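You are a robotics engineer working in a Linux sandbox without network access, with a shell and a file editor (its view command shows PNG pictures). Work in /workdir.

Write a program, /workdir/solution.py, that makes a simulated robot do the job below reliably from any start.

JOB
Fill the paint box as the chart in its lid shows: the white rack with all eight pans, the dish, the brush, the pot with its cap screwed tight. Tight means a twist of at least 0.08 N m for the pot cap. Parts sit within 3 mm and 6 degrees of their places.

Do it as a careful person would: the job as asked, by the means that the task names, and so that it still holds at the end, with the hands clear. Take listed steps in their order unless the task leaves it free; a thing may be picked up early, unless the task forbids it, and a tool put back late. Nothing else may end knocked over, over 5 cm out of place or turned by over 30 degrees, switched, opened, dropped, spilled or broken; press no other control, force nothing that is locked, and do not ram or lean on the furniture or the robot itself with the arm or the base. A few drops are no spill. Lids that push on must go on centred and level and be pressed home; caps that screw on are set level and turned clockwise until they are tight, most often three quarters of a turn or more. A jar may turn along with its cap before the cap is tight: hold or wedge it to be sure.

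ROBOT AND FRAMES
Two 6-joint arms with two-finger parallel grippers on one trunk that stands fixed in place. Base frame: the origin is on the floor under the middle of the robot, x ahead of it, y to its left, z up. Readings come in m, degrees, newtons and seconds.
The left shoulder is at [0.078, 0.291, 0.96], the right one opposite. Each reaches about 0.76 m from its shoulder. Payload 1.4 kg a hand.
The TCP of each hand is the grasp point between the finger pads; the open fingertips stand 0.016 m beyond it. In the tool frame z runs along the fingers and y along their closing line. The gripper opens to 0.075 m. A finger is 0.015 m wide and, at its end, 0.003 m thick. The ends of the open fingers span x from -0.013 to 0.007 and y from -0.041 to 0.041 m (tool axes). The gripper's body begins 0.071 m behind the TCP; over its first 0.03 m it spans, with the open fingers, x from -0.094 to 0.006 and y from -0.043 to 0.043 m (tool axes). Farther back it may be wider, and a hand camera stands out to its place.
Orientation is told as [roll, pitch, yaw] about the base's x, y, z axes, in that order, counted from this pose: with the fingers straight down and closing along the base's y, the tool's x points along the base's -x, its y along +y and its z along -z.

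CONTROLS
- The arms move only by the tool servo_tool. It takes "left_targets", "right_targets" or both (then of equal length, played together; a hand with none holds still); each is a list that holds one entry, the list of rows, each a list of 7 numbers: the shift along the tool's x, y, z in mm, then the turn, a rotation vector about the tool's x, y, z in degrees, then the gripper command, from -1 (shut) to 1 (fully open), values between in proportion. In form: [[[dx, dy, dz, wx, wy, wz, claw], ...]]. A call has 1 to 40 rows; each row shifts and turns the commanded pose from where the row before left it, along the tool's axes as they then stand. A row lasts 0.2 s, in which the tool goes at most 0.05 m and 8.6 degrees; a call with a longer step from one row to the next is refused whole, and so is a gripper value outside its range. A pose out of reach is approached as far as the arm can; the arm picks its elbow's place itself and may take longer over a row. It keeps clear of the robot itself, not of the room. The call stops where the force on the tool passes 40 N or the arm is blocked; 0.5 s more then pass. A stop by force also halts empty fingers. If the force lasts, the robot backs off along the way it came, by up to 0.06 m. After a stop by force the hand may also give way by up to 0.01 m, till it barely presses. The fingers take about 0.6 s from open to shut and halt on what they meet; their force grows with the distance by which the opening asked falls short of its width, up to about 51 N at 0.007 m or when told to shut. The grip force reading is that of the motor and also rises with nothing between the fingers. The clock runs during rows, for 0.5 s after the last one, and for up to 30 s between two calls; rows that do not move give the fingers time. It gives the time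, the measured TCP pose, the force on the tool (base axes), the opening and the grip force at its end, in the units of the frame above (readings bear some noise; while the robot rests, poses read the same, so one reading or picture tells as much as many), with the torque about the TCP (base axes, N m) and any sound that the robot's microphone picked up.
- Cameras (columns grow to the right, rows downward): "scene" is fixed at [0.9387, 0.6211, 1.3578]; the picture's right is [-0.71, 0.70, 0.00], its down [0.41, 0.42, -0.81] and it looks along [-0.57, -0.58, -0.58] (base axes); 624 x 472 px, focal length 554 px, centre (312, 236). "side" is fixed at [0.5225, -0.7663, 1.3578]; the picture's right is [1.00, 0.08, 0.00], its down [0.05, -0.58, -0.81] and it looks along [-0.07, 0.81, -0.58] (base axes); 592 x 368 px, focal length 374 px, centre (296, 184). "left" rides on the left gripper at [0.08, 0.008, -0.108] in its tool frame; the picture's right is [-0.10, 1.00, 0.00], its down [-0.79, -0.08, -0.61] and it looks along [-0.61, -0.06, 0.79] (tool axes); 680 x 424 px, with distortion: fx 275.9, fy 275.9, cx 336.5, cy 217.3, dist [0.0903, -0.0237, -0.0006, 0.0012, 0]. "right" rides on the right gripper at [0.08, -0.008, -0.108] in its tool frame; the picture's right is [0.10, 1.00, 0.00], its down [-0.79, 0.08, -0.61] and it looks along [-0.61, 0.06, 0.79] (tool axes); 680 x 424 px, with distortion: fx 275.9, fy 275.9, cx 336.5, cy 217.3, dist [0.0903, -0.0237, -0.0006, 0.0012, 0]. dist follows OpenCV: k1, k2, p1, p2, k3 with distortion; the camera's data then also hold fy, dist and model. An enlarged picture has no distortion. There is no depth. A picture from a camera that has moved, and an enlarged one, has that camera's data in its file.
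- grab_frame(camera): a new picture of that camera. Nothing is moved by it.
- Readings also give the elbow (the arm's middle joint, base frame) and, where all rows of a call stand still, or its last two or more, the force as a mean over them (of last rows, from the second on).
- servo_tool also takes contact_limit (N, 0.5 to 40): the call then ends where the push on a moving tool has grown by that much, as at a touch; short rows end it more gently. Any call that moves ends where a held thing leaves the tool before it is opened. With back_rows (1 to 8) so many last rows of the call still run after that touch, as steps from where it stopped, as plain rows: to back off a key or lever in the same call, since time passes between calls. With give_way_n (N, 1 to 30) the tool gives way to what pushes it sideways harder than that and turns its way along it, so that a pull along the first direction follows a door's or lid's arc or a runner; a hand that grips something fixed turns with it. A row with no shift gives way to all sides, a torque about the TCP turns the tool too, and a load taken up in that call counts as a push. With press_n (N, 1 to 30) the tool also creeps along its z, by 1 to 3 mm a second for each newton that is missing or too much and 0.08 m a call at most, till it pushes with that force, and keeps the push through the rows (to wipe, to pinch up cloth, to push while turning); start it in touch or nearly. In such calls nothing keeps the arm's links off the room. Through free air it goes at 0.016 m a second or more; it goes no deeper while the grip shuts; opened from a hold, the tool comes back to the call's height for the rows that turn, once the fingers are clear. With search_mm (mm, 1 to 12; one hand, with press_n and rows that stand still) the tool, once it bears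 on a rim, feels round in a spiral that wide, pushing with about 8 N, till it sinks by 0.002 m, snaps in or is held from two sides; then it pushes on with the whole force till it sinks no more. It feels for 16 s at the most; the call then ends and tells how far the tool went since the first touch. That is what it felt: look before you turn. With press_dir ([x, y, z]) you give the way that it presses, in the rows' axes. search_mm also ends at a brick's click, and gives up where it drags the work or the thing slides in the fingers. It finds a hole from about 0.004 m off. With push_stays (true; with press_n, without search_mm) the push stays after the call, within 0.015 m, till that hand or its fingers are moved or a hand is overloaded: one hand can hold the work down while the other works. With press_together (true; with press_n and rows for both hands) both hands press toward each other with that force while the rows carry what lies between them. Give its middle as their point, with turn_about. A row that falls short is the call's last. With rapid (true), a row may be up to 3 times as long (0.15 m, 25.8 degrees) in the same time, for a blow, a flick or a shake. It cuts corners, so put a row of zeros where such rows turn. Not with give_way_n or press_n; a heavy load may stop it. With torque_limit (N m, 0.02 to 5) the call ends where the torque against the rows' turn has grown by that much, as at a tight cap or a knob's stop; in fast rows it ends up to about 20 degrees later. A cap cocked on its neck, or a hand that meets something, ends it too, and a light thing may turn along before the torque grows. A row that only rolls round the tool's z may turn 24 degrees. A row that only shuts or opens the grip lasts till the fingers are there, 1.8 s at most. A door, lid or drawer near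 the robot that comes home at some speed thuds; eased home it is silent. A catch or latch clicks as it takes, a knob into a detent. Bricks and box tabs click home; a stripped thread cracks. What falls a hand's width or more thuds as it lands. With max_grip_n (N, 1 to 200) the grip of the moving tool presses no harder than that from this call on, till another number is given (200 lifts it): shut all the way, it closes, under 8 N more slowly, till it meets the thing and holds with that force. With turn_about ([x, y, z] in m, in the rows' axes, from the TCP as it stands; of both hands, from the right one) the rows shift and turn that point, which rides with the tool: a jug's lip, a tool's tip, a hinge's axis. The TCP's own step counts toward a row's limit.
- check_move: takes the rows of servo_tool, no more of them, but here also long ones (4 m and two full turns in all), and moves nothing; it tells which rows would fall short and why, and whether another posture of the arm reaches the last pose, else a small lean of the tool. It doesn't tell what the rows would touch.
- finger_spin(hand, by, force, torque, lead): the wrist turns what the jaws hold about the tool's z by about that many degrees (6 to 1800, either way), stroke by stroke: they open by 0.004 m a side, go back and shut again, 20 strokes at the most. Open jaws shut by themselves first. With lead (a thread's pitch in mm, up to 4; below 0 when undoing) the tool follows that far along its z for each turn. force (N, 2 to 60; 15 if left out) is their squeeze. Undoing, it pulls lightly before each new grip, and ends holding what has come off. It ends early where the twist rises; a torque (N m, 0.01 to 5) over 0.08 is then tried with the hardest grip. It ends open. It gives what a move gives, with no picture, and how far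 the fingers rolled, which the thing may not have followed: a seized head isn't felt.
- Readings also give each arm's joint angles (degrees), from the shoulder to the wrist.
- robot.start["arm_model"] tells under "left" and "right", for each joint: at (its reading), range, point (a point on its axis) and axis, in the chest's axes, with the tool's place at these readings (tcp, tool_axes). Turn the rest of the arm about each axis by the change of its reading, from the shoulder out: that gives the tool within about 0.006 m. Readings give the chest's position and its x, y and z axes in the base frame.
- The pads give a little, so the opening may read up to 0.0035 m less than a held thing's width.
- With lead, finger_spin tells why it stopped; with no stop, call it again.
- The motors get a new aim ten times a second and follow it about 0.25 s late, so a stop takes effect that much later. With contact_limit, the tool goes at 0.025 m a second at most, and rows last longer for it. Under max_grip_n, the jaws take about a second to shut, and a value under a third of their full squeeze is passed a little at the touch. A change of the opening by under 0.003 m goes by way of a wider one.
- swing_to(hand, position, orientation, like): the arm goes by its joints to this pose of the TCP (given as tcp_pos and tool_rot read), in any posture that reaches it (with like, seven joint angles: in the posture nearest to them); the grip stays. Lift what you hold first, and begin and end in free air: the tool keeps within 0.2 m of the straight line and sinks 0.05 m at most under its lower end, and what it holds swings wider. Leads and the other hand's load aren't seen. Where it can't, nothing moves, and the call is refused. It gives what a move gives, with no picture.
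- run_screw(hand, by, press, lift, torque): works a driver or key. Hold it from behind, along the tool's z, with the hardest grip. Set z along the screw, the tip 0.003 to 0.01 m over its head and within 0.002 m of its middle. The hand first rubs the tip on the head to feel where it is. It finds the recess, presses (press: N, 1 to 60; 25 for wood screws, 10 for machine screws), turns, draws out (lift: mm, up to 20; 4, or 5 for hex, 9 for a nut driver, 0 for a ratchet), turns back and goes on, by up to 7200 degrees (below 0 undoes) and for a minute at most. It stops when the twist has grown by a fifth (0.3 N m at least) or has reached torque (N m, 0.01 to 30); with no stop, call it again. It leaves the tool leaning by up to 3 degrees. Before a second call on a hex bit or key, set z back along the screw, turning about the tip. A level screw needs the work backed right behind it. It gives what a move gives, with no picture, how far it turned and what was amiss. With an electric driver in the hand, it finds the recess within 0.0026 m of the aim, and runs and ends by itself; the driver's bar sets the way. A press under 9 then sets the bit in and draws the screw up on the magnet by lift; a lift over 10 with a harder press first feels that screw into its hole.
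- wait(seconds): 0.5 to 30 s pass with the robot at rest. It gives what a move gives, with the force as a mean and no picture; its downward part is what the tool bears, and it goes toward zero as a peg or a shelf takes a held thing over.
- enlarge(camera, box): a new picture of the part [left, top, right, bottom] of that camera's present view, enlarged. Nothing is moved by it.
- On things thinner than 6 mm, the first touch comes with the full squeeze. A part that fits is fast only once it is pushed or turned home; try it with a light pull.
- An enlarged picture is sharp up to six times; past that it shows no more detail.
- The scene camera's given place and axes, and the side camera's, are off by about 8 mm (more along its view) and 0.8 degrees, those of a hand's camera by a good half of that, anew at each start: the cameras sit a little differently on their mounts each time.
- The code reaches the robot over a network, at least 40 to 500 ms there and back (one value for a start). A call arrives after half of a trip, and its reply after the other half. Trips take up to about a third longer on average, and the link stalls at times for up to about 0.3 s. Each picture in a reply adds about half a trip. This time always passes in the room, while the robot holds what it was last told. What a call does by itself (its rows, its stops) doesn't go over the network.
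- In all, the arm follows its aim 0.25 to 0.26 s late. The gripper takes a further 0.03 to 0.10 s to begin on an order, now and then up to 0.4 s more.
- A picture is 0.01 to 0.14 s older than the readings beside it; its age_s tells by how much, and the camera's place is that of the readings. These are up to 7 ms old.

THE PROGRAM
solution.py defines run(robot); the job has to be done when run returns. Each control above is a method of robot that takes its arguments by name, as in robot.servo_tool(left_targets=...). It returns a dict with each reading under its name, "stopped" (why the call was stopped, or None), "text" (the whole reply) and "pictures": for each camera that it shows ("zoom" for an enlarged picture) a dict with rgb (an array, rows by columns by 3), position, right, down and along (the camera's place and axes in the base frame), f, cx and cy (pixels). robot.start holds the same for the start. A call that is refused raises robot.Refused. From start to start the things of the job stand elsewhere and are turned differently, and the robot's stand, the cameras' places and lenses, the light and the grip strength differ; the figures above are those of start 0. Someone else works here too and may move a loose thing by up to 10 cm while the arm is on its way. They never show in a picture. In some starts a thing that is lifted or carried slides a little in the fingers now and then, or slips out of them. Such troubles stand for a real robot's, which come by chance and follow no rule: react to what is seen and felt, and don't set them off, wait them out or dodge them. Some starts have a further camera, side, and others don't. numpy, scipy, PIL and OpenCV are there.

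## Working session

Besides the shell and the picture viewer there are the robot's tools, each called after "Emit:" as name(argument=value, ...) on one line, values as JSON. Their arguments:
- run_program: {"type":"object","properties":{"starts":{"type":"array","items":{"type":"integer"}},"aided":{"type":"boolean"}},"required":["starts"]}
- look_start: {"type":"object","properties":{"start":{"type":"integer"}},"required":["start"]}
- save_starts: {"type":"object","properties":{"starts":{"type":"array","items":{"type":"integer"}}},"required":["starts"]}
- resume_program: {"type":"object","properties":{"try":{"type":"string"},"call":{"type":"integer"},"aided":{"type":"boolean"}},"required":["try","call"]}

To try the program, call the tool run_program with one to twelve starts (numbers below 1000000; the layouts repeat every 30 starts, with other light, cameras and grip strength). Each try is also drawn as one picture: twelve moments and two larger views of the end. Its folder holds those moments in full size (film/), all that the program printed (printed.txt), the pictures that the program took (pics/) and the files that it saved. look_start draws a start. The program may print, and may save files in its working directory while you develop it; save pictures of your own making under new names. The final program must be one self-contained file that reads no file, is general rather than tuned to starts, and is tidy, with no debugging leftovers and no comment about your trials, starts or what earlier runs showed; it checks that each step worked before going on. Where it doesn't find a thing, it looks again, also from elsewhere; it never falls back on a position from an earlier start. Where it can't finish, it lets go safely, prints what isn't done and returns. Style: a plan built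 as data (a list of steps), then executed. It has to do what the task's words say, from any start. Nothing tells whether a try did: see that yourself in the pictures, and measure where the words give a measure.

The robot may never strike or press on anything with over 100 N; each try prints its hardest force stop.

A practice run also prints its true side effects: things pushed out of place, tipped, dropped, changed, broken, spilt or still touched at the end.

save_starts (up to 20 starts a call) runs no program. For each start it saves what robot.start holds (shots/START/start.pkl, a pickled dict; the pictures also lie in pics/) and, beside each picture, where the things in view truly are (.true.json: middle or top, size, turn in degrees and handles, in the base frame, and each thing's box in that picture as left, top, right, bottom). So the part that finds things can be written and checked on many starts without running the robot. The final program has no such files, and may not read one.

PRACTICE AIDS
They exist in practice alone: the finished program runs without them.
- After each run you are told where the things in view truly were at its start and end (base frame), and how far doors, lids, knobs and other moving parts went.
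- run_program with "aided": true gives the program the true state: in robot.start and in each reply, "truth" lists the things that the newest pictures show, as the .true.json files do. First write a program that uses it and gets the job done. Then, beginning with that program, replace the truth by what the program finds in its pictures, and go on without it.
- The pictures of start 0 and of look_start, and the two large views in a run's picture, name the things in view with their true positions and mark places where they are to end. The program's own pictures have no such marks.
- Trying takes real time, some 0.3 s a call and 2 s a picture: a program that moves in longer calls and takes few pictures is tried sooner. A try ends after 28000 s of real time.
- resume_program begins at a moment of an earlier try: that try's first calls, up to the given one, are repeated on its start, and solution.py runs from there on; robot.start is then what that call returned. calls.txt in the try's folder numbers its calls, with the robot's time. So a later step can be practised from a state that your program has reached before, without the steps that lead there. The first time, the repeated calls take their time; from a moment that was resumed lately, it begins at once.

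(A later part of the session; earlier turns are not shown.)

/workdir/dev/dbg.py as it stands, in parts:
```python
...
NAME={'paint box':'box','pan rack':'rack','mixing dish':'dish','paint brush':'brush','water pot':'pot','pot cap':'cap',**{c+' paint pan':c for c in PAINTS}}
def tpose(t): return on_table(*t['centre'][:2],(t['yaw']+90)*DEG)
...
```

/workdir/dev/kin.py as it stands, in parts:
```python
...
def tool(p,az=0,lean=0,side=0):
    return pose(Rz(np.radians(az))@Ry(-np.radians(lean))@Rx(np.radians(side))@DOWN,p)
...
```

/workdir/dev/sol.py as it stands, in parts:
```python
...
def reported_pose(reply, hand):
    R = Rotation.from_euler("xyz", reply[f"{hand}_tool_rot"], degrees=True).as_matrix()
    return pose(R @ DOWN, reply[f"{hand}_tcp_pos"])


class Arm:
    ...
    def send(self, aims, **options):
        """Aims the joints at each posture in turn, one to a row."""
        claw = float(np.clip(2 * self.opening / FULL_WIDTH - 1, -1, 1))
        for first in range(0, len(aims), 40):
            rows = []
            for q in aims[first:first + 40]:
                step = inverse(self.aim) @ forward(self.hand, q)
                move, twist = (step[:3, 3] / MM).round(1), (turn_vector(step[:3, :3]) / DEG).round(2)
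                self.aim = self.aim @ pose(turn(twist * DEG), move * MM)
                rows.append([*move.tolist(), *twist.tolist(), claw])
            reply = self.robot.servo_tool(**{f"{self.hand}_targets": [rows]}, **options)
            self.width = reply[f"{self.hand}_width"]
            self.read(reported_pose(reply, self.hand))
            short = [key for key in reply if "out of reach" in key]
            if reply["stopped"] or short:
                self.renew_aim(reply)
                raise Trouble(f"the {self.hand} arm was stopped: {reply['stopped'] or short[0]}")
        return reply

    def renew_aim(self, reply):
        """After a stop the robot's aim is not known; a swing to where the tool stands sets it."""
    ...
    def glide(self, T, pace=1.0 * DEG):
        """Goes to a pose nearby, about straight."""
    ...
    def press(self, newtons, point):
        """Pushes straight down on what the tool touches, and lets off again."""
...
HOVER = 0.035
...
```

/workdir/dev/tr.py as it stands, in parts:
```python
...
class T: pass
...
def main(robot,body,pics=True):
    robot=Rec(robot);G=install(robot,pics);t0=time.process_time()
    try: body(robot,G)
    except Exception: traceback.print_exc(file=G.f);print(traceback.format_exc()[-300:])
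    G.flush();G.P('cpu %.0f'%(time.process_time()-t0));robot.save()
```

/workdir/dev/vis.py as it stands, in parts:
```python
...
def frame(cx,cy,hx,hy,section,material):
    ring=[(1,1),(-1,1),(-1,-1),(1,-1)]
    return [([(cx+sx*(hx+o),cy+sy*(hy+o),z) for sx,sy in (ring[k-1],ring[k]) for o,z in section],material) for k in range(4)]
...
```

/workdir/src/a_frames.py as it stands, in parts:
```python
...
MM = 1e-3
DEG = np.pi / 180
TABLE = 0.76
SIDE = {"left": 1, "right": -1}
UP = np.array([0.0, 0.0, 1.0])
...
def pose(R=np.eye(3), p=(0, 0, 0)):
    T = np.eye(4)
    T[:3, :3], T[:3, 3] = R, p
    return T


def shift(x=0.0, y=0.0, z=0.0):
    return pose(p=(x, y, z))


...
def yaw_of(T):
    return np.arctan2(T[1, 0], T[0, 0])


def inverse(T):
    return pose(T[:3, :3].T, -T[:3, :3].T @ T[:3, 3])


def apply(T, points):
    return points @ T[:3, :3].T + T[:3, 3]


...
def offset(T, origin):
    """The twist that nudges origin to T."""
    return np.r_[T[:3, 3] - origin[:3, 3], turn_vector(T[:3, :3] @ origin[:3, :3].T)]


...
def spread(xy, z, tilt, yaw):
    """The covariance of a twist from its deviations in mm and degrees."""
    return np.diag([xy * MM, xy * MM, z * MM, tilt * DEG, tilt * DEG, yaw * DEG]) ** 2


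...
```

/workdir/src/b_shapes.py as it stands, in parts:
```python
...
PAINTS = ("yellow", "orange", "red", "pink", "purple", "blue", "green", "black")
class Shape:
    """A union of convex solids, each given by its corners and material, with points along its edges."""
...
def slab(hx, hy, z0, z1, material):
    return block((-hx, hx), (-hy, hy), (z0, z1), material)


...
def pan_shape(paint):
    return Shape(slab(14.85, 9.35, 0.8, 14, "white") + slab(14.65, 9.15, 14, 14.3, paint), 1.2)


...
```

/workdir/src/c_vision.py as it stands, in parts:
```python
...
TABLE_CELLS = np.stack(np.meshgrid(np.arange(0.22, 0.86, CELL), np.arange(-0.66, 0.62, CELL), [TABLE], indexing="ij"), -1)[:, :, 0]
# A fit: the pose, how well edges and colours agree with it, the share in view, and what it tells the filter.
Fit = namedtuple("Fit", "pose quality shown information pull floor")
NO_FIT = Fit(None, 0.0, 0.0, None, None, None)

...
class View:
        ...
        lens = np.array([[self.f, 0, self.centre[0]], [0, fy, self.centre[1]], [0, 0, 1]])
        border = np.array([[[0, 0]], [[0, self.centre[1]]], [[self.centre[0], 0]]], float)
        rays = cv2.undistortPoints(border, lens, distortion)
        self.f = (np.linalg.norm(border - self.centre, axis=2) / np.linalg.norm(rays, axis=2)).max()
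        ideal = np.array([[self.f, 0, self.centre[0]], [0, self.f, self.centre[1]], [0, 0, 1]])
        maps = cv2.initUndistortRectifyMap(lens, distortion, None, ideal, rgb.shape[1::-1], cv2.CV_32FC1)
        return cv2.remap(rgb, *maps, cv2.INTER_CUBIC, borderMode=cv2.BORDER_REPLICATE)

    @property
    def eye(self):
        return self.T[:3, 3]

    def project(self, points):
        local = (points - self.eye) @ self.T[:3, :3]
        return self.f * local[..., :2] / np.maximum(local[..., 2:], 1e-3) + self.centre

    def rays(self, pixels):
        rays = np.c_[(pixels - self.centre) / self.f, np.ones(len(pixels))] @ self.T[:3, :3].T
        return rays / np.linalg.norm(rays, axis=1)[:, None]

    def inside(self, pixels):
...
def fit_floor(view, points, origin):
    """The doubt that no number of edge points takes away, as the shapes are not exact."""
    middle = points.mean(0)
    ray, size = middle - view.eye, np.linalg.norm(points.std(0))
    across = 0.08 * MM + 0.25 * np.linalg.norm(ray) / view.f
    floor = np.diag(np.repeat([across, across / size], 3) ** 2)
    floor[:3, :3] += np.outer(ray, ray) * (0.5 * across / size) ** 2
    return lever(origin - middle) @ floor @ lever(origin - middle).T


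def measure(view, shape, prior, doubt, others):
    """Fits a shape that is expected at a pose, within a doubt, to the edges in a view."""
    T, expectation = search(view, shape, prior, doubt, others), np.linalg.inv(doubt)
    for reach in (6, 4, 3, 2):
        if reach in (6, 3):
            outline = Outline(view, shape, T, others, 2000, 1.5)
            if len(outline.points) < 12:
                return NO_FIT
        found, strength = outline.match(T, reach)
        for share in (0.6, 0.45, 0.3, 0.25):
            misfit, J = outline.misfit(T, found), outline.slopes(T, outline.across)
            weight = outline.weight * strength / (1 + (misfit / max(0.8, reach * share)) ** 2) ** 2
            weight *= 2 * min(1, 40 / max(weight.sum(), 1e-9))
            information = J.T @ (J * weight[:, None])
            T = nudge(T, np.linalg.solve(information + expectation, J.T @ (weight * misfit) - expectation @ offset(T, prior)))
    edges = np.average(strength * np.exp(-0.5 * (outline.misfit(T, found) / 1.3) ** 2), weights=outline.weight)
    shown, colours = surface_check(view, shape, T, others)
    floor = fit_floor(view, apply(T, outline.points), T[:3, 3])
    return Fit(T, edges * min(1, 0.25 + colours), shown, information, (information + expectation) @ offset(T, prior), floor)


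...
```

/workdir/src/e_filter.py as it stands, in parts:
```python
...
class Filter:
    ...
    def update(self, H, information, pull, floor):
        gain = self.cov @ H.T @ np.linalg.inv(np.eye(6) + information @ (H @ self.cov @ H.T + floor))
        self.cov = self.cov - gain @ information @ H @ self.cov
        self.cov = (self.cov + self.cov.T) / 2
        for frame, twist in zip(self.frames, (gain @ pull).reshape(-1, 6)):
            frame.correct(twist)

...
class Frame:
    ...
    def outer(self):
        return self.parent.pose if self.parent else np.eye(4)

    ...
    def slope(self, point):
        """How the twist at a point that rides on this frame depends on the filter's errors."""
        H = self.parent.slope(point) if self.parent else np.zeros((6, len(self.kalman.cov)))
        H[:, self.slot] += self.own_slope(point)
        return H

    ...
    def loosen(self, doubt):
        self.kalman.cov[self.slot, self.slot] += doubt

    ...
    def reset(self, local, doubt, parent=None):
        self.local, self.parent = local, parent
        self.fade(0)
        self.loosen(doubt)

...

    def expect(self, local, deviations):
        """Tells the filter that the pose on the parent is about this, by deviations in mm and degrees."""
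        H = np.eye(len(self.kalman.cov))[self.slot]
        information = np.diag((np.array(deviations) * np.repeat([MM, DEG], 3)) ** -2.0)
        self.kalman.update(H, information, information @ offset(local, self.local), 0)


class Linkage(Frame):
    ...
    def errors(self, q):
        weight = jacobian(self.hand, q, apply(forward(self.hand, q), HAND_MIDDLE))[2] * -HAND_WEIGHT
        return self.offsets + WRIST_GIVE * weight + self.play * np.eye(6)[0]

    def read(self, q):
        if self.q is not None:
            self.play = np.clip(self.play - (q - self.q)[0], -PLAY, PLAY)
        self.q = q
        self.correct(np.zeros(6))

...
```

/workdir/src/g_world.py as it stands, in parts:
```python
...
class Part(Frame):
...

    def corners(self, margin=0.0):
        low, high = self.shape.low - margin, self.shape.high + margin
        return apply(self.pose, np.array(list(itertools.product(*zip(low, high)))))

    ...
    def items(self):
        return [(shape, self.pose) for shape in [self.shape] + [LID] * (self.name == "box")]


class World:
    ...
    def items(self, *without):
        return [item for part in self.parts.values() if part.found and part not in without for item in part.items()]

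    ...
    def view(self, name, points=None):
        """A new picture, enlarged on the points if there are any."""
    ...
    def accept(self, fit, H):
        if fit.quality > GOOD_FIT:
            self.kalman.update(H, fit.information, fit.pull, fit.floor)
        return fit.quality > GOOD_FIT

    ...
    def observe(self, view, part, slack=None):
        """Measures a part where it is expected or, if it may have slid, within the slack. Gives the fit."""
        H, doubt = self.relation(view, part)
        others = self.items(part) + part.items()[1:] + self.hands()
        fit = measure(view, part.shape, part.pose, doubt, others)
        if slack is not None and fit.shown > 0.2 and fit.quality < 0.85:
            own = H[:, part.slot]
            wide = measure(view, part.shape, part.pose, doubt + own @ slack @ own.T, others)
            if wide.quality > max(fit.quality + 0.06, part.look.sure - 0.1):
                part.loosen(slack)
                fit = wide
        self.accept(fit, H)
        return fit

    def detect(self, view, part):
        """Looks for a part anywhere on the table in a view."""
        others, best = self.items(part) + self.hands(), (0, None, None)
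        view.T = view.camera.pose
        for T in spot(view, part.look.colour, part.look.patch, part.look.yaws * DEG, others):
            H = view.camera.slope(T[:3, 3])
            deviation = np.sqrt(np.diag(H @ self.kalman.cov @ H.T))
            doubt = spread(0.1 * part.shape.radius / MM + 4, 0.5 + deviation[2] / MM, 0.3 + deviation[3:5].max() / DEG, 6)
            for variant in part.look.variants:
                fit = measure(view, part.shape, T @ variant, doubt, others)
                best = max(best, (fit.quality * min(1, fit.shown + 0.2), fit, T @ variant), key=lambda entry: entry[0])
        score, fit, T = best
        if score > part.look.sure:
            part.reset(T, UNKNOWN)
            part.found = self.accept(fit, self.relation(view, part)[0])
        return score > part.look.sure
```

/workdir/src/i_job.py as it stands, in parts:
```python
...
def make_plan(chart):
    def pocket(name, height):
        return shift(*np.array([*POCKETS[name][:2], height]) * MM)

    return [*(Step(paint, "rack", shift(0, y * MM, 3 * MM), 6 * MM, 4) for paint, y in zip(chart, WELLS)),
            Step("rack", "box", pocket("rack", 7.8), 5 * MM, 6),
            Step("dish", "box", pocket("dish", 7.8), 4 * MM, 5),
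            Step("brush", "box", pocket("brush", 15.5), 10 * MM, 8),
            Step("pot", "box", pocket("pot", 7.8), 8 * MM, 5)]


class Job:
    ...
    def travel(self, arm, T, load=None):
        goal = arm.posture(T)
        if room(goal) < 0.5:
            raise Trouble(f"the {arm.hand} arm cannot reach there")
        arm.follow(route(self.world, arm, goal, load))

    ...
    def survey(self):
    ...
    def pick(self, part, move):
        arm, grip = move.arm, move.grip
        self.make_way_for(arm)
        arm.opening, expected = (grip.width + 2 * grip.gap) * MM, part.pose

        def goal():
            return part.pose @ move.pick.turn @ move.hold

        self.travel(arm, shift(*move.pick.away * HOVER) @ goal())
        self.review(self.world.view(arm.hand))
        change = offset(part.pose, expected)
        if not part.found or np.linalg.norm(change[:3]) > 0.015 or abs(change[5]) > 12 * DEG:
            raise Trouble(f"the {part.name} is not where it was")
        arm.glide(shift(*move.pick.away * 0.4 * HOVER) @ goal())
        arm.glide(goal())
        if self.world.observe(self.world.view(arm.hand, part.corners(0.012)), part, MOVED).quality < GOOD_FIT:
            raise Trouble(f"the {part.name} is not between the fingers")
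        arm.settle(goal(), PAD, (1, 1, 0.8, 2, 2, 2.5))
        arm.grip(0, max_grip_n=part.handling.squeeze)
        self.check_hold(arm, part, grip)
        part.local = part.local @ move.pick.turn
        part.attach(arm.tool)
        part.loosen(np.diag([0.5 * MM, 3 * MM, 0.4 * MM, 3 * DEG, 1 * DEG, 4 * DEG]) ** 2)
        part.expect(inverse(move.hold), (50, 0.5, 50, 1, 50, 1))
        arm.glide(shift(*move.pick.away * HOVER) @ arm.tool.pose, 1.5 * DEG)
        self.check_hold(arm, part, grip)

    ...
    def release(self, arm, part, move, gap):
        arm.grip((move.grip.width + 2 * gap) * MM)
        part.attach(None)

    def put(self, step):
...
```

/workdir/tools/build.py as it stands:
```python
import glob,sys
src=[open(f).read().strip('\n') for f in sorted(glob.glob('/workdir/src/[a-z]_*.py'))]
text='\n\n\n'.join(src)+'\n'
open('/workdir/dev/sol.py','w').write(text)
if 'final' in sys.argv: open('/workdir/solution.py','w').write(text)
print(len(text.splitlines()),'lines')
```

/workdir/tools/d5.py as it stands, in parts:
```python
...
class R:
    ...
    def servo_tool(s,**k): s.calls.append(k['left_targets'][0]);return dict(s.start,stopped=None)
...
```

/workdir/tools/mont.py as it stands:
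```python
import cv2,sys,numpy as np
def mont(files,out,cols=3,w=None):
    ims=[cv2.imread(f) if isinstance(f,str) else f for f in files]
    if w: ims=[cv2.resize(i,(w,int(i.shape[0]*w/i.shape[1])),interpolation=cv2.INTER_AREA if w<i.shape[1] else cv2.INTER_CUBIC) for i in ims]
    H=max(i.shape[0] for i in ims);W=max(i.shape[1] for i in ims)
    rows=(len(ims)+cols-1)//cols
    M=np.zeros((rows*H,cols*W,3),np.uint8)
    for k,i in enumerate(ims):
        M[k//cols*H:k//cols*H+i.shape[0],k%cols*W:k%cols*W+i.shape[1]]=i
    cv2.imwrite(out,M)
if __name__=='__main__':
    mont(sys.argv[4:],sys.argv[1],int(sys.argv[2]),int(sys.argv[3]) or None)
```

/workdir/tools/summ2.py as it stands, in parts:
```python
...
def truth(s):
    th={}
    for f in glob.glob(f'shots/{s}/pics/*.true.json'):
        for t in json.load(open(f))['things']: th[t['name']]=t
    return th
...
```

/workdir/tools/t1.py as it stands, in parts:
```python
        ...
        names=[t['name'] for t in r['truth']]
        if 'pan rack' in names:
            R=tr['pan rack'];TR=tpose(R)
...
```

View /workdir/view/a.png

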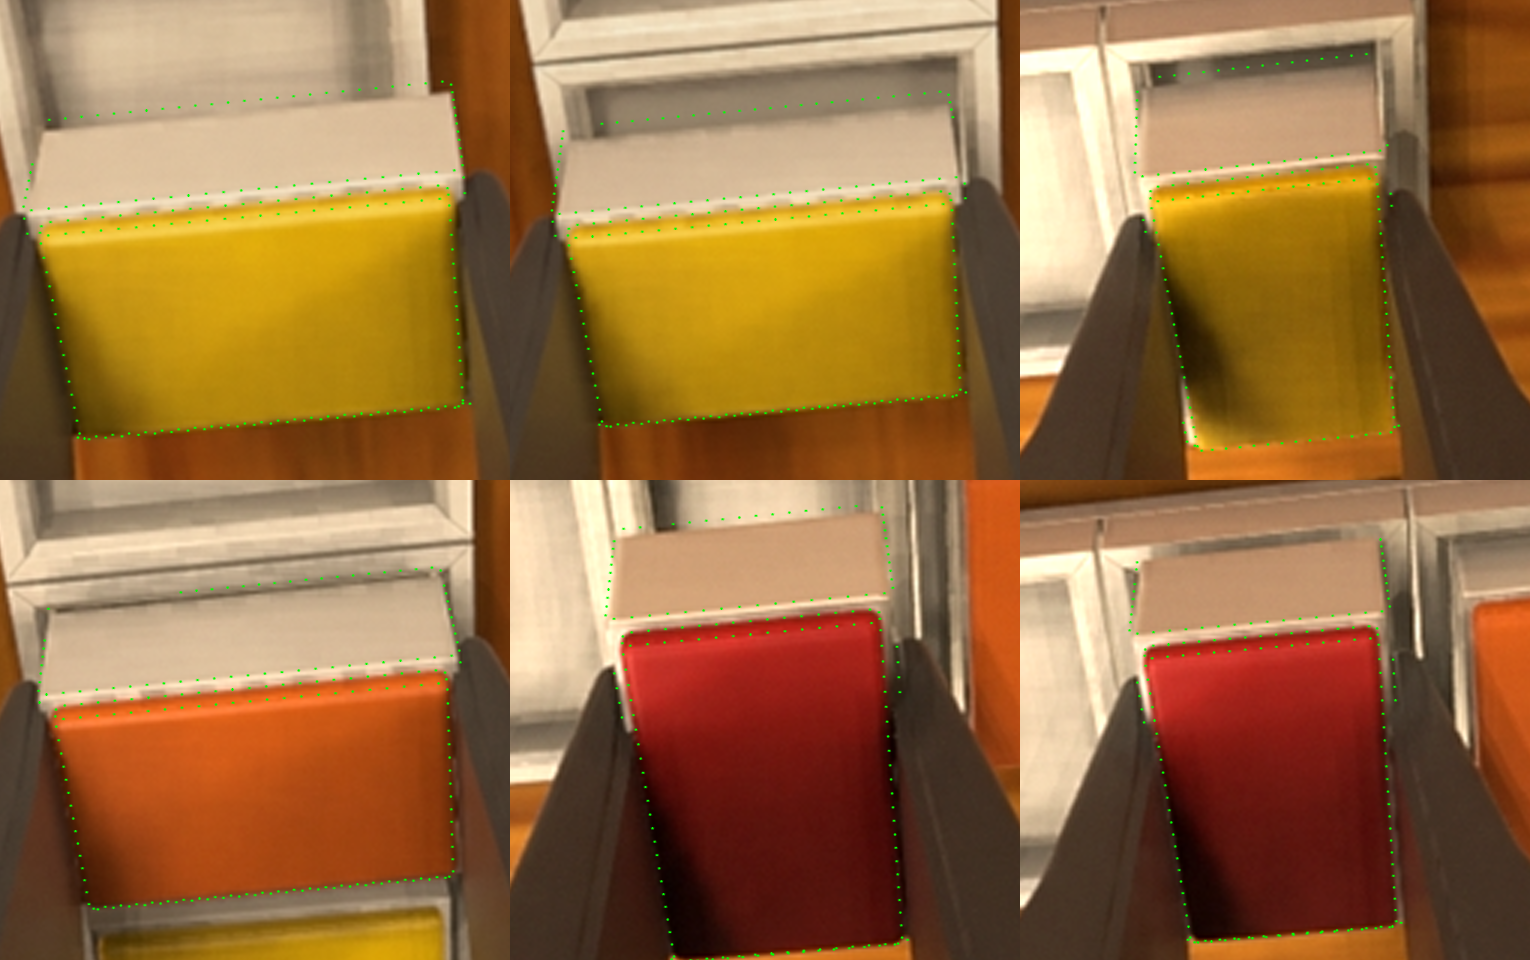

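```bash
cd /workdir; python - <<'E'
import re
def sub(f,a,b):
    s=open(f).read();assert a in s,(f,a);open(f,'w').write(s.replace(a,b))
sub('src/b_shapes.py','''    return Shape(slab(14.85, 9.35, 0.8, 14, "white") + slab(14.65, 9.15, 14, 14.3, paint), 1.2)''',
'''    cake = [(sx * (14.1 - inset), sy * (8.7 - inset), z) for sx in (-1, 1) for sy in (-1, 1)
            for inset, z in ((0, 13.2), (0, 14.9), (0.7, 15.6))]
    return Shape(slab(15, 9.5, 0.4, 13.2, "white") + [(cake, paint)], 1.2)''')
sub('src/c_vision.py','(0.5 * across / size) ** 2','(1.3 * across / size) ** 2')
sub('src/e_filter.py','''    def expect(self, local, deviations):
        """Tells the filter that the pose on the parent is about this, by deviations in mm and degrees."""
        H = np.eye(len(self.kalman.cov))[self.slot]
        information = np.diag((np.array(deviations) * np.repeat([MM, DEG], 3)) ** -2.0)
        self.kalman.update(H, information, information @ offset(local, self.local), 0)
''','''    def against(self, other, local):
        """The offset from a pose on another frame, in that frame's axes, and how it depends on the errors."""
        point = self.pose[:3, 3]
        H = np.kron(np.eye(2), other.pose[:3, :3].T) @ (self.slope(point) - other.slope(point))
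        return offset(inverse(other.pose) @ self.pose, local), H

    def expect(self, other, local, deviations):
        """Tells the filter that the pose on another frame is about this, by deviations in mm and degrees."""
        off, H = self.against(other, local)
        information = np.diag((np.array(deviations) * UNITS) ** -2.0)
        self.kalman.update(H, information, -information @ off, 0)

    def surprise(self, other, local, deviations):
        """By how many deviations the frame seems to be off a pose on another frame."""
        off, H = self.against(other, local)
        return np.sqrt(off @ np.linalg.solve(H @ self.kalman.cov @ H.T + np.diag(np.array(deviations) * UNITS) ** 2, off))
''')
sub('src/a_frames.py','TABLE = 0.76','UNITS = np.repeat([MM, DEG], 3)\nTABLE = 0.76')
sub('src/g_world.py','''                fit = wide
        self.accept(fit, H)''','''                fit = wide
        if fit.pose is not None and part.held:
            ray = np.r_[fit.pose[:3, 3] - view.eye, 0, 0, 0]
            fit = fit._replace(floor=fit.floor + 0.1 ** 2 * np.outer(ray, ray))
        self.accept(fit, H)''')
sub('src/g_world.py','''    def corners(self''','''    @property
    def held(self):
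        return self.parent is not None and not isinstance(self.parent, Part)

    def corners(self''')
sub('src/i_job.py','part.expect(inverse(move.hold),','part.expect(arm.tool, inverse(move.hold),')
sub('src/i_job.py','shift(0, y * MM, 3 * MM), 6 * MM','shift(0, y * MM, 3.8 * MM), 5.6 * MM')
E
python tools/build.py
cat > solution.py <<'E'
import sys; sys.path.insert(0,'/workdir/dev')
from tr import *
def body(robot,G):
    P=G.P;job=Job(robot);job.survey();count=[0]
    def tru(part):
        inv={b:a for a,b in NAME.items()};R=robot.truth['pan rack'];p=apply(inverse(tpose(R)),np.array(robot.truth[inv[part.name]]['centre']))*1e3
        if abs(yaw_of(tpose(R)@inverse(job.parts['rack'].pose)))>1.5: p[:2]*=-1
        P('      true',(p-[0,G.y,12]).round(1),'rack',R['centre'][:2],R['yaw'])
    def insert(part,step,move):
        self=job;arm,home,seat=move.arm,self.parts[step.home],step.seat@move.place.turn;G.y=seat[1,3]*1e3
        pt=lambda:part.local[:3,3]
        def goal(h,d=(0,0)): return shift(z=h)@home.pose@shift(*d)@seat@inverse(part.local)
        def sight():
            o=self.sight(arm,part,home,seat);tru(part);return o
        def felt():
            part.loosen(spread(.3,.3,1.5,1.5));home.loosen(spread(.7,0,0,.4));arm.tool.loosen(spread(.4,.4,.2,.2));sight()
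            s=part.surprise(home,seat,(.45,.45,.45,3,3,3));r=part.surprise(home,shift(z=step.rim)@seat,(99,99,.6,99,99,99))
            P('   surprise seat %.1f rim %.1f'%(s,r))
            if s<3: return True
            part.expect(home,shift(z=step.rim)@seat,(99,99,.5,99,99,99));P('   after contact',part.against(home,seat)[0]*U)
        self.travel(arm,shift(*move.place.away*.8*HOVER)@goal(0),part);sight()
        k=count[0];count[0]+=1
        d=np.array([(2,-2),(-2,2),(2.5,0),(0,2.5)][k%4])*MM
        arm.glide(goal(step.rim+4*MM,d));sight()
        arm.glide(goal(step.rim-3*MM,d),.5*DEG)
        ok=felt()
        if not ok and k%2==0:
            rows=[[0,0,0,0,0,0,-1]]*3
            r=robot.servo_tool(**{arm.hand+'_targets':[rows]},press_n=6,search_mm=4,press_dir=(arm.aim[:3,:3].T@-UP).tolist())
            P('SEARCH',r['stopped'],r['text'][:420]);arm.read(reported_pose(r,arm.hand));arm.renew_aim(r);ok=felt()
        elif not ok:
            for _ in range(2):
                arm.glide(goal(step.rim-4*MM),.3*DEG);P('SLIDE');ok=felt()
                if ok: break
        for attempt in range(6):
            if ok: break
            P('HOP');arm.glide(goal(step.rim+5*MM));arm.glide(goal(-2*MM),.5*DEG);ok=felt()
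        arm.press(4,pt())
        self.release(arm,part,move,1.5);part.reset(step.seat,spread(.3,.3,.5,.6),home)
        arm.glide(shift(*move.place.away*HOVER)@arm.tool.pose,1.5*DEG)
    job.insert=insert
    for step in make_plan(PAINTS)[:4]:
        try: job.put(step)
        except Trouble as e:
            G.P('TROUBLE',e)
            if 'no way' not in str(e): raise
def run(robot): main(robot,body)
E
```

```text
1320 lines
```

Emit:
run_program(starts=[4,8,3], aided=true)

```text
start 4: the program ran to its end; ended at 113 s after 44 calls; force stops 0; side effects: none; picture: runs/013_start4/film.png
truly, at the start (base frame, m): paint box middle [0.459, 0.016, 0.773], turned -90.0 degrees; pan rack middle [0.49, 0.301, 0.774], turned -89.0 degrees; yellow paint pan middle [0.371, 0.387, 0.768], turned 148.0 degrees; orange paint pan middle [0.324, 0.26, 0.768], turned 34.0 degrees; red paint pan middle [0.548, 0.419, 0.768], turned 0.0 degrees; pink paint pan middle [0.392, 0.19, 0.768], turned -62.0 degrees; purple paint pan middle [0.318, 0.369, 0.768], turned 27.0 degrees; blue paint pan middle [0.379, 0.323, 0.768], turned 21.0 degrees; green paint pan middle [0.385, 0.255, 0.768], turned -31.0 degrees; black paint pan middle [0.337, 0.087, 0.768], turned 15.0 degrees; mixing dish middle [0.463, -0.225, 0.768], turned 74.0 degrees; water pot middle [0.341, -0.003, 0.774], turned 76.0 degrees; paint brush middle [0.339, -0.191, 0.766], turned -96.0 degrees; pot cap middle [0.573, -0.218, 0.766], turned -65.0 degrees; paint box lid middle [0.572, 0.017, 0.836], turned to 110.0 degrees (shut 0.0, open 110.0); folded glasses middle [0.578, 0.22, 0.781], turned -86.0 degrees
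truly, at the end (base frame, m): paint box middle [0.459, 0.016, 0.773], turned -90.0 degrees; pan rack middle [0.491, 0.299, 0.774], turned -90.0 degrees; yellow paint pan middle [0.49, 0.396, 0.772], turned 91.0 degrees; orange paint pan middle [0.324, 0.26, 0.768], turned 34.0 degrees; red paint pan middle [0.548, 0.419, 0.768], turned 0.0 degrees; pink paint pan middle [0.392, 0.19, 0.768], turned -62.0 degrees; purple paint pan middle [0.318, 0.369, 0.768], turned 27.0 degrees; blue paint pan middle [0.379, 0.323, 0.768], turned 21.0 degrees; green paint pan middle [0.385, 0.255, 0.768], turned -31.0 degrees; black paint pan middle [0.337, 0.087, 0.768], turned 15.0 degrees; mixing dish middle [0.463, -0.225, 0.768], turned 74.0 degrees; water pot middle [0.341, -0.003, 0.774], turned 76.0 degrees; paint brush middle [0.339, -0.191, 0.766], turned -96.0 degrees; pot cap middle [0.573, -0.218, 0.766], turned -65.0 degrees; folded glasses middle [0.578, 0.22, 0.781], turned -86.0 degrees; gold star middle [0.39, -0.39, 0.782], turned -91.0 degrees
truly, parts that move: paint box lid turns from 0 (shut) to 110 (open) degrees: 110 at the start, 110 to 110 on the way, 110 at the end
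 line 1312, in put
    self.pick(part, move)
    ~~~~~~~~~^^^^^^^^^^^^
  File "/workdir/dev/tr.py", line 18, in f
    r=o(self,*a,**k)
  File "/workdir/dev/sol.py", line 1246, in pick
    raise Trouble(f"the {part.name} is not between the fingers")
sol.Trouble: the orange is not between the fingers

start 8: the program ran to its end; ended at 40 s after 16 calls; force stops 0; side effects: none; picture: runs/013_start8/film.png
truly, at the start (base frame, m): paint box middle [0.535, -0.05, 0.773], turned -82.0 degrees; pan rack middle [0.511, 0.367, 0.774], turned 90.0 degrees; yellow paint pan middle [0.392, 0.147, 0.768], turned -3.0 degrees; orange paint pan middle [0.35, 0.335, 0.768], turned 162.0 degrees; red paint pan middle [0.429, 0.267, 0.768], turned -117.0 degrees; pink paint pan middle [0.505, 0.196, 0.768], turned 105.0 degrees; purple paint pan middle [0.437, 0.186, 0.768], turned 42.0 degrees; blue paint pan middle [0.428, 0.377, 0.768], turned 79.0 degrees; green paint pan middle [0.445, 0.122, 0.768], turned 76.0 degrees; black paint pan middle [0.396, 0.018, 0.768], turned 101.0 degrees; mixing dish middle [0.668, -0.284, 0.768], turned 94.0 degrees; water pot middle [0.391, -0.058, 0.774], turned -95.0 degrees; paint brush middle [0.465, -0.292, 0.766], turned -57.0 degrees; pot cap middle [0.36, -0.334, 0.766], turned -159.0 degrees; paint box lid middle [0.647, -0.035, 0.836], turned to 110.0 degrees (shut 0.0, open 110.0)
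truly, at the end (base frame, m): paint box middle [0.535, -0.05, 0.773], turned -82.0 degrees; pan rack middle [0.511, 0.367, 0.774], turned 90.0 degrees; yellow paint pan middle [0.392, 0.147, 0.768], turned -3.0 degrees; orange paint pan middle [0.35, 0.335, 0.768], turned 162.0 degrees; red paint pan middle [0.429, 0.267, 0.768], turned -117.0 degrees; pink paint pan middle [0.505, 0.196, 0.768], turned 105.0 degrees; purple paint pan middle [0.437, 0.186, 0.768], turned 42.0 degrees; blue paint pan middle [0.428, 0.377, 0.768], turned 79.0 degrees; green paint pan middle [0.445, 0.122, 0.768], turned 76.0 degrees; black paint pan middle [0.396, 0.018, 0.768], turned 101.0 degrees; mixing dish middle [0.668, -0.284, 0.768], turned 94.0 degrees; water pot middle [0.391, -0.058, 0.774], turned -95.0 degrees; paint brush middle [0.465, -0.292, 0.766], turned -57.0 degrees; pot cap middle [0.36, -0.334, 0.766], turned -159.0 degrees; folded glasses middle [0.628, 0.17, 0.781], turned -86.0 degrees; gold star middle [0.44, -0.44, 0.782], turned -91.0 degrees
truly, parts that move: paint box lid turns from 0 (shut) to 110 (open) degrees: 110 at the start, 110 to 110 on the way, 110 at the end
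 line 1312, in put
    self.pick(part, move)
    ~~~~~~~~~^^^^^^^^^^^^
  File "/workdir/dev/tr.py", line 18, in f
    r=o(self,*a,**k)
  File "/workdir/dev/sol.py", line 1246, in pick
    raise Trouble(f"the {part.name} is not between the fingers")
sol.Trouble: the yellow is not between the fingers

start 3: the program ran to its end; ended at 55 s after 25 calls; force stops 0; side effects: pb pan yellow is still touched; picture: runs/013_start3/film.png
truly, at the start (base frame, m): paint box middle [0.551, -0.056, 0.773], turned -89.0 degrees; pan rack middle [0.59, 0.209, 0.774], turned -93.0 degrees; yellow paint pan middle [0.472, 0.221, 0.768], turned -59.0 degrees; orange paint pan middle [0.432, 0.108, 0.768], turned -85.0 degrees; red paint pan middle [0.432, 0.308, 0.768], turned 147.0 degrees; pink paint pan middle [0.415, 0.04, 0.768], turned 156.0 degrees; purple paint pan middle [0.497, 0.178, 0.768], turned -80.0 degrees; blue paint pan middle [0.497, 0.268, 0.768], turned 62.0 degrees; green paint pan middle [0.516, 0.127, 0.768], turned -26.0 degrees; black paint pan middle [0.453, 0.168, 0.768], turned 14.0 degrees; mixing dish middle [0.425, -0.117, 0.768], turned -80.0 degrees; water pot middle [0.627, -0.318, 0.774], turned -4.0 degrees; paint brush middle [0.454, -0.313, 0.766], turned -118.0 degrees; pot cap middle [0.691, -0.325, 0.766], turned -81.0 degrees; paint box lid middle [0.664, -0.054, 0.836], turned to 110.0 degrees (shut 0.0, open 110.0)
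truly, at the end (base frame, m): paint box middle [0.551, -0.056, 0.773], turned -89.0 degrees; pan rack middle [0.59, 0.209, 0.774], turned -93.0 degrees; yellow paint pan middle [0.596, 0.302, 0.779], turned -93.0 degrees; orange paint pan middle [0.432, 0.108, 0.768], turned -85.0 degrees; red paint pan middle [0.432, 0.308, 0.768], turned 147.0 degrees; pink paint pan middle [0.415, 0.04, 0.768], turned 156.0 degrees; purple paint pan middle [0.497, 0.178, 0.768], turned -80.0 degrees; blue paint pan middle [0.497, 0.268, 0.768], turned 62.0 degrees; green paint pan middle [0.516, 0.127, 0.768], turned -26.0 degrees; black paint pan middle [0.453, 0.168, 0.768], turned 14.0 degrees; mixing dish middle [0.425, -0.117, 0.768], turned -80.0 degrees; water pot middle [0.627, -0.318, 0.774], turned -4.0 degrees; paint brush middle [0.454, -0.313, 0.766], turned -118.0 degrees; pot cap middle [0.691, -0.325, 0.766], turned -81.0 degrees; glasses case middle [0.73, 0.3, 0.78], turned -80.0 degrees; folded glasses middle [0.678, 0.12, 0.781], turned -86.0 degrees
truly, parts that move: paint box lid turns from 0 (shut) to 110 (open) degrees: 110 at the start, 110 to 110 on the way, 110 at the end
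t(arm,part,home,seat);tru(part);return o
  File "/workdir/dev/tr.py", line 18, in f
    r=o(self,*a,**k)
  File "/workdir/dev/sol.py", line 1266, in sight
    raise Trouble(f"the {part.name} or the {home.name} is not where it should be")
sol.Trouble: the yellow or the rack is not where it should be
```

```bash
cd /workdir; for s in 4 8 3; do grep -v found runs/013_start$s/trace.txt | grep '^\[' | cut -c1-420; echo; done; python -c "
import sys,glob;sys.path.insert(0,'tools')
from mont import mont
mont([sorted(glob.glob(f'runs/013_start{s}/dbg/*'))[k] for s in (4,8,3) for k in (-2,-1)],'view/a.png',2,800)"
```

```text
[18 49] PICK yellow left w 19 lean 8 cost 0.9 1.7 q [-17.75  29.61 114.61  33.56  94.29  42.72]
[22 62]   glide err [ 1.65  0.19  2.05  0.11 -0.57 -0.21]
[23 65]   glide err [ 2.56 -0.41  3.03  0.1  -0.57 -0.17]
[27 72]   settle True 3 [ 0.39 -0.22 -0.12  0.09  0.06  0.14]
[29 77]   glide err [ 0.24 -0.17 -1.02 -0.08  0.07 -0.05]
[29 77]  held w 18.1 in hand [-0.17 -0.01  0.16 -0.02 -0.04 -0.01]
[31 82]   sight [-2.06 -1.97 25.47  0.25 -0.61  0.32] q [0.77, 0.49]
[31 82]       true [-1.3 -2.  25. ] rack [0.49, 0.301] -89.0
[32 86]   glide err [-1.23 -0.55  0.96 -0.2   0.08 -0.13]
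[33 86]   sight [ 3.22 -1.06  7.92  0.3  -0.08  0.16] q [0.75, 0.46]
[33 86]       true [ 4.7 -1.1  7. ] rack [0.49, 0.301] -89.0
[34 90]   glide err [ 0.7   0.28  0.53 -0.03 -0.19 -0.31]
[35 90]   sight [ 0.21 -0.28  1.4  -0.48 -0.05  0.39] q [0.78, 0.49]
[35 90]       true [-1.  0.  1.] rack [0.491, 0.299] -90.0
[35 90]    surprise seat 2.2 rim 3.5
[37 95]   press moved [-0.33  0.11 -1.06  0.04  0.09  0.01] F [0.7, -0.1, 6.5]
[39 99]   glide err [-0.27  0.01  1.57  0.12 -0.32  0.02]
[39 99] PICK orange left w 19 lean 0 cost 0.7 1.5 q [ 13.48  25.22 123.08  35.72  88.82 -39.49]
[42 109]   glide err [ 3.12 -0.67  2.38 -0.28 -0.64  0.07]
[43 112]   glide err [ 3.82 -0.63  2.74 -0.26 -0.64 -0.22]
[44 112]    poor orange 0.23 1.00
[44 112] TROUBLE the orange is not between the fingers
[44 112] cpu 17

[10 22] PICK yellow left w 19 lean 8 cost 1.1 2.1 q [ 27.17  36.25 103.58  41.01  85.18 -67.42]
[13 35]    poor pot 0.32 0.86
[14 38]   glide err [-1.   -0.55  0.04 -0.17 -0.03 -0.05]
[15 40]   glide err [ 2.16 -1.84  2.85 -0.29 -0.43 -0.26]
[16 40]    poor yellow 0.23 1.00
[16 40] TROUBLE the yellow is not between the fingers
[16 40] cpu 11

[10 22] PICK yellow left w 19 lean 16 cost 1.3 2.2 q [ 11.43  37.84  99.45  29.69 100.63  43.86]
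[14 36]   glide err [ 1.97 -0.74  2.43 -0.06 -0.33 -0.45]
[15 38]   glide err [ 3.13 -0.98  2.89 -0.12 -0.73 -0.34]
[19 43]   settle True 3 [-0.71  0.58 -0.57  0.08  0.37  0.79]
[21 48]   glide err [ 1.26 -0.09  0.53 -0.   -0.13 -0.06]
[21 48]  held w 17.9 in hand [ 0.47  0.02  0.35 -0.05  0.28 -0.04]
[23 52]   sight [-1.43 -1.01 25.02 -0.17 -0.07 -0.12] q [0.69, 0.37]
[23 52]       true [-1.  -0.9 25. ] rack [0.59, 0.209] -93.0
[24 55]   glide err [ 1.82  0.1   3.   -0.01 -0.4  -0.17]
[25 55]    poor yellow 0.30 0.98
[25 55] TROUBLE the yellow or the rack is not where it should be
[25 55] cpu 11
```

View /workdir/view/a.png

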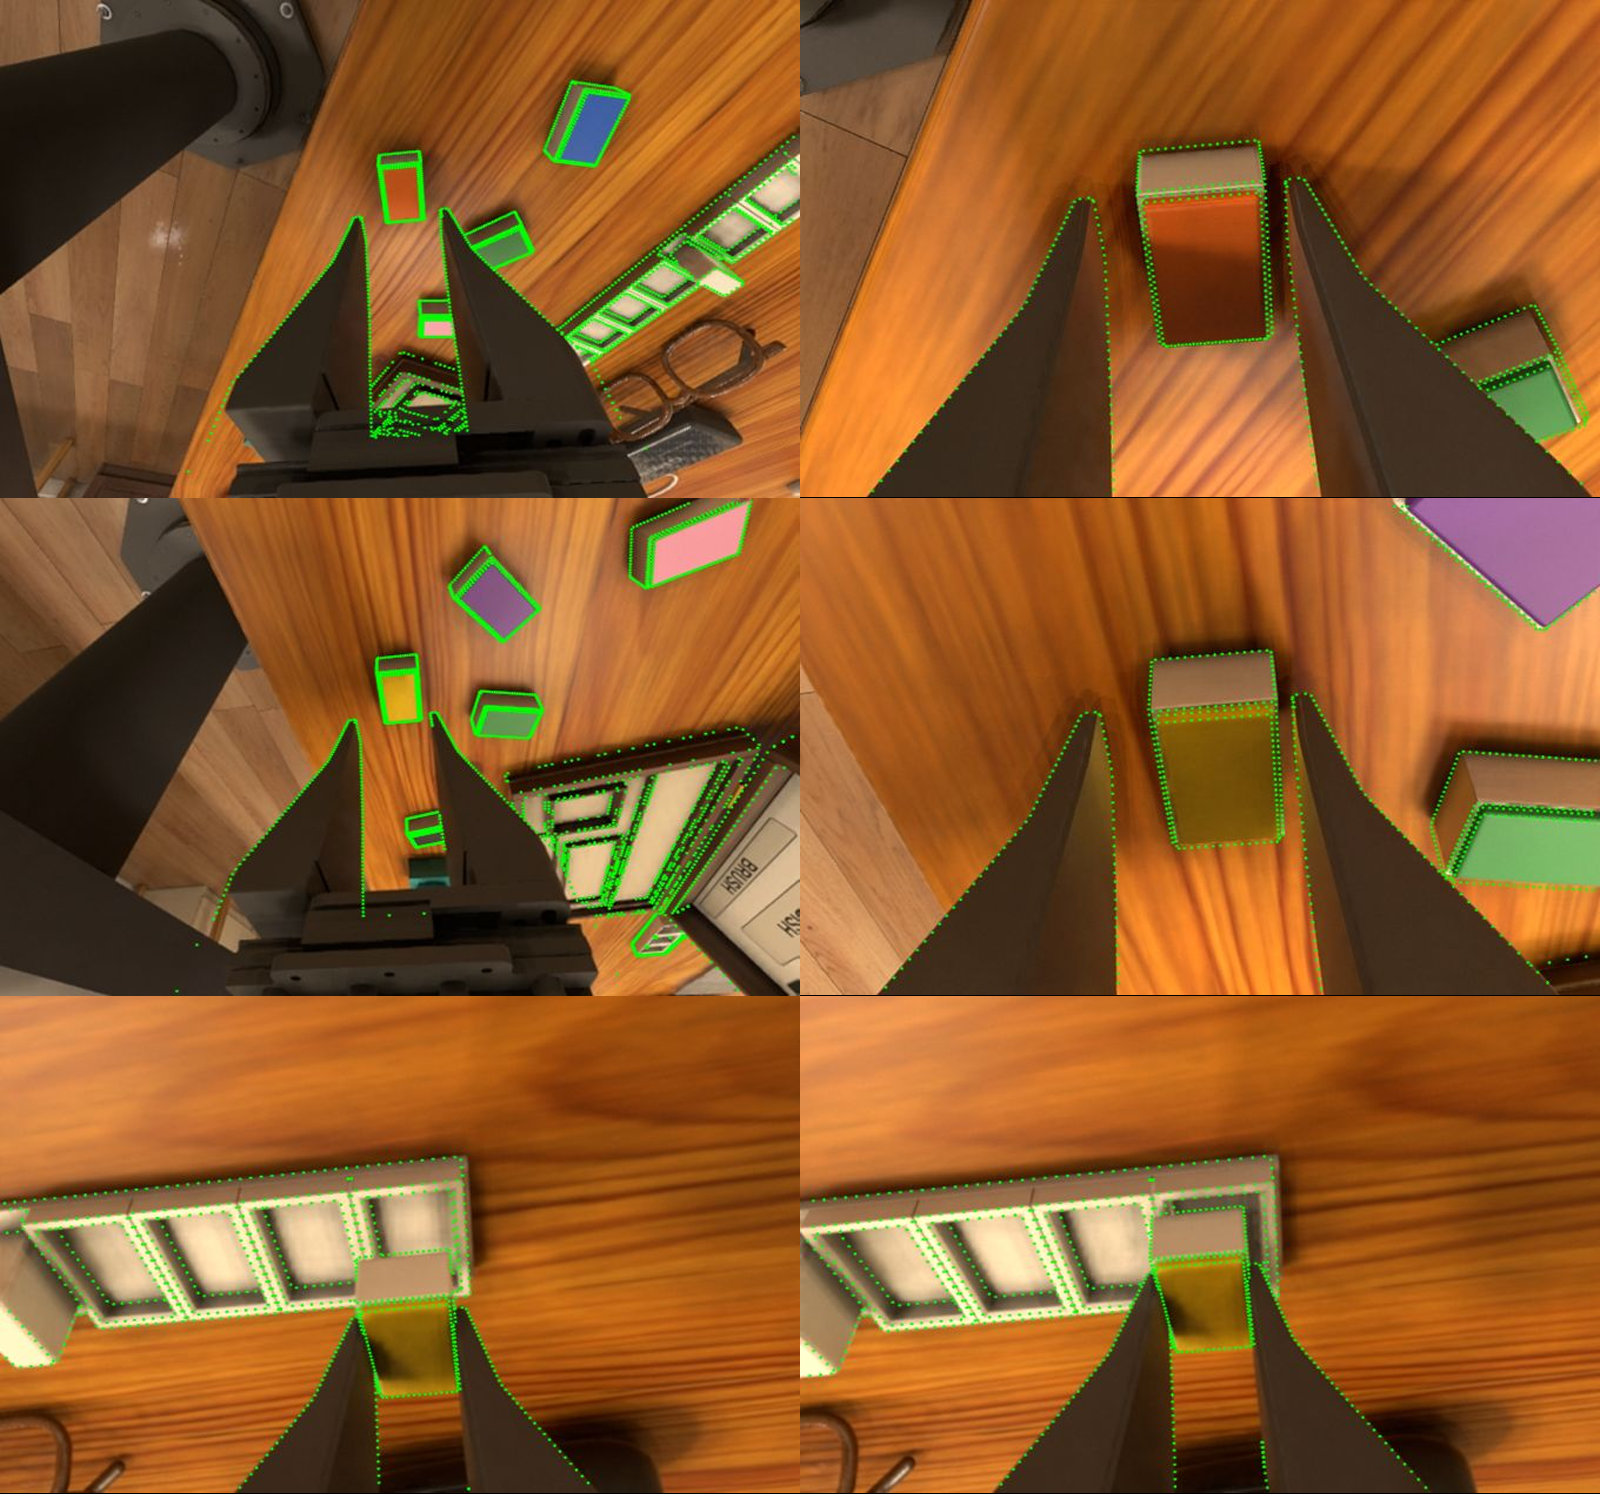

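```bash
cd /workdir; cat > tools/ed.py <<'E'
def sub(f,a,b,n=1):
    f='/workdir/'+f;s=open(f).read();assert a in s,(f,a);assert n==0 or s.count(a)==n,(s.count(a),a);open(f,'w').write(s.replace(a,b))
E
python - <<'E'
import sys;sys.path.insert(0,'tools')
from ed import sub
sub('src/c_vision.py','''# A fit: the pose, how well edges and colours agree with it, the share in view, and what it tells the filter.
Fit = namedtuple("Fit", "pose quality shown information pull floor")
NO_FIT = Fit(None, 0.0, 0.0, None, None, None)''','''# A fit: the pose, how well edges and colours agree with it, the share in view, and what it tells the filter.
Fit = namedtuple("Fit", "pose quality colours shown information pull floor")
NO_FIT = Fit(None, 0.0, 0.0, 0.0, None, None, None)''')
sub('src/c_vision.py','Fit(T, edges * min(1, 0.25 + colours), shown,','Fit(T, edges, min(1, 0.25 + colours), shown,')
sub('src/g_world.py','(fit.quality * min(1, fit.shown + 0.2), fit','(fit.quality * fit.colours * min(1, fit.shown + 0.2), fit')
E
python tools/build.py
```

```text
1320 lines
```

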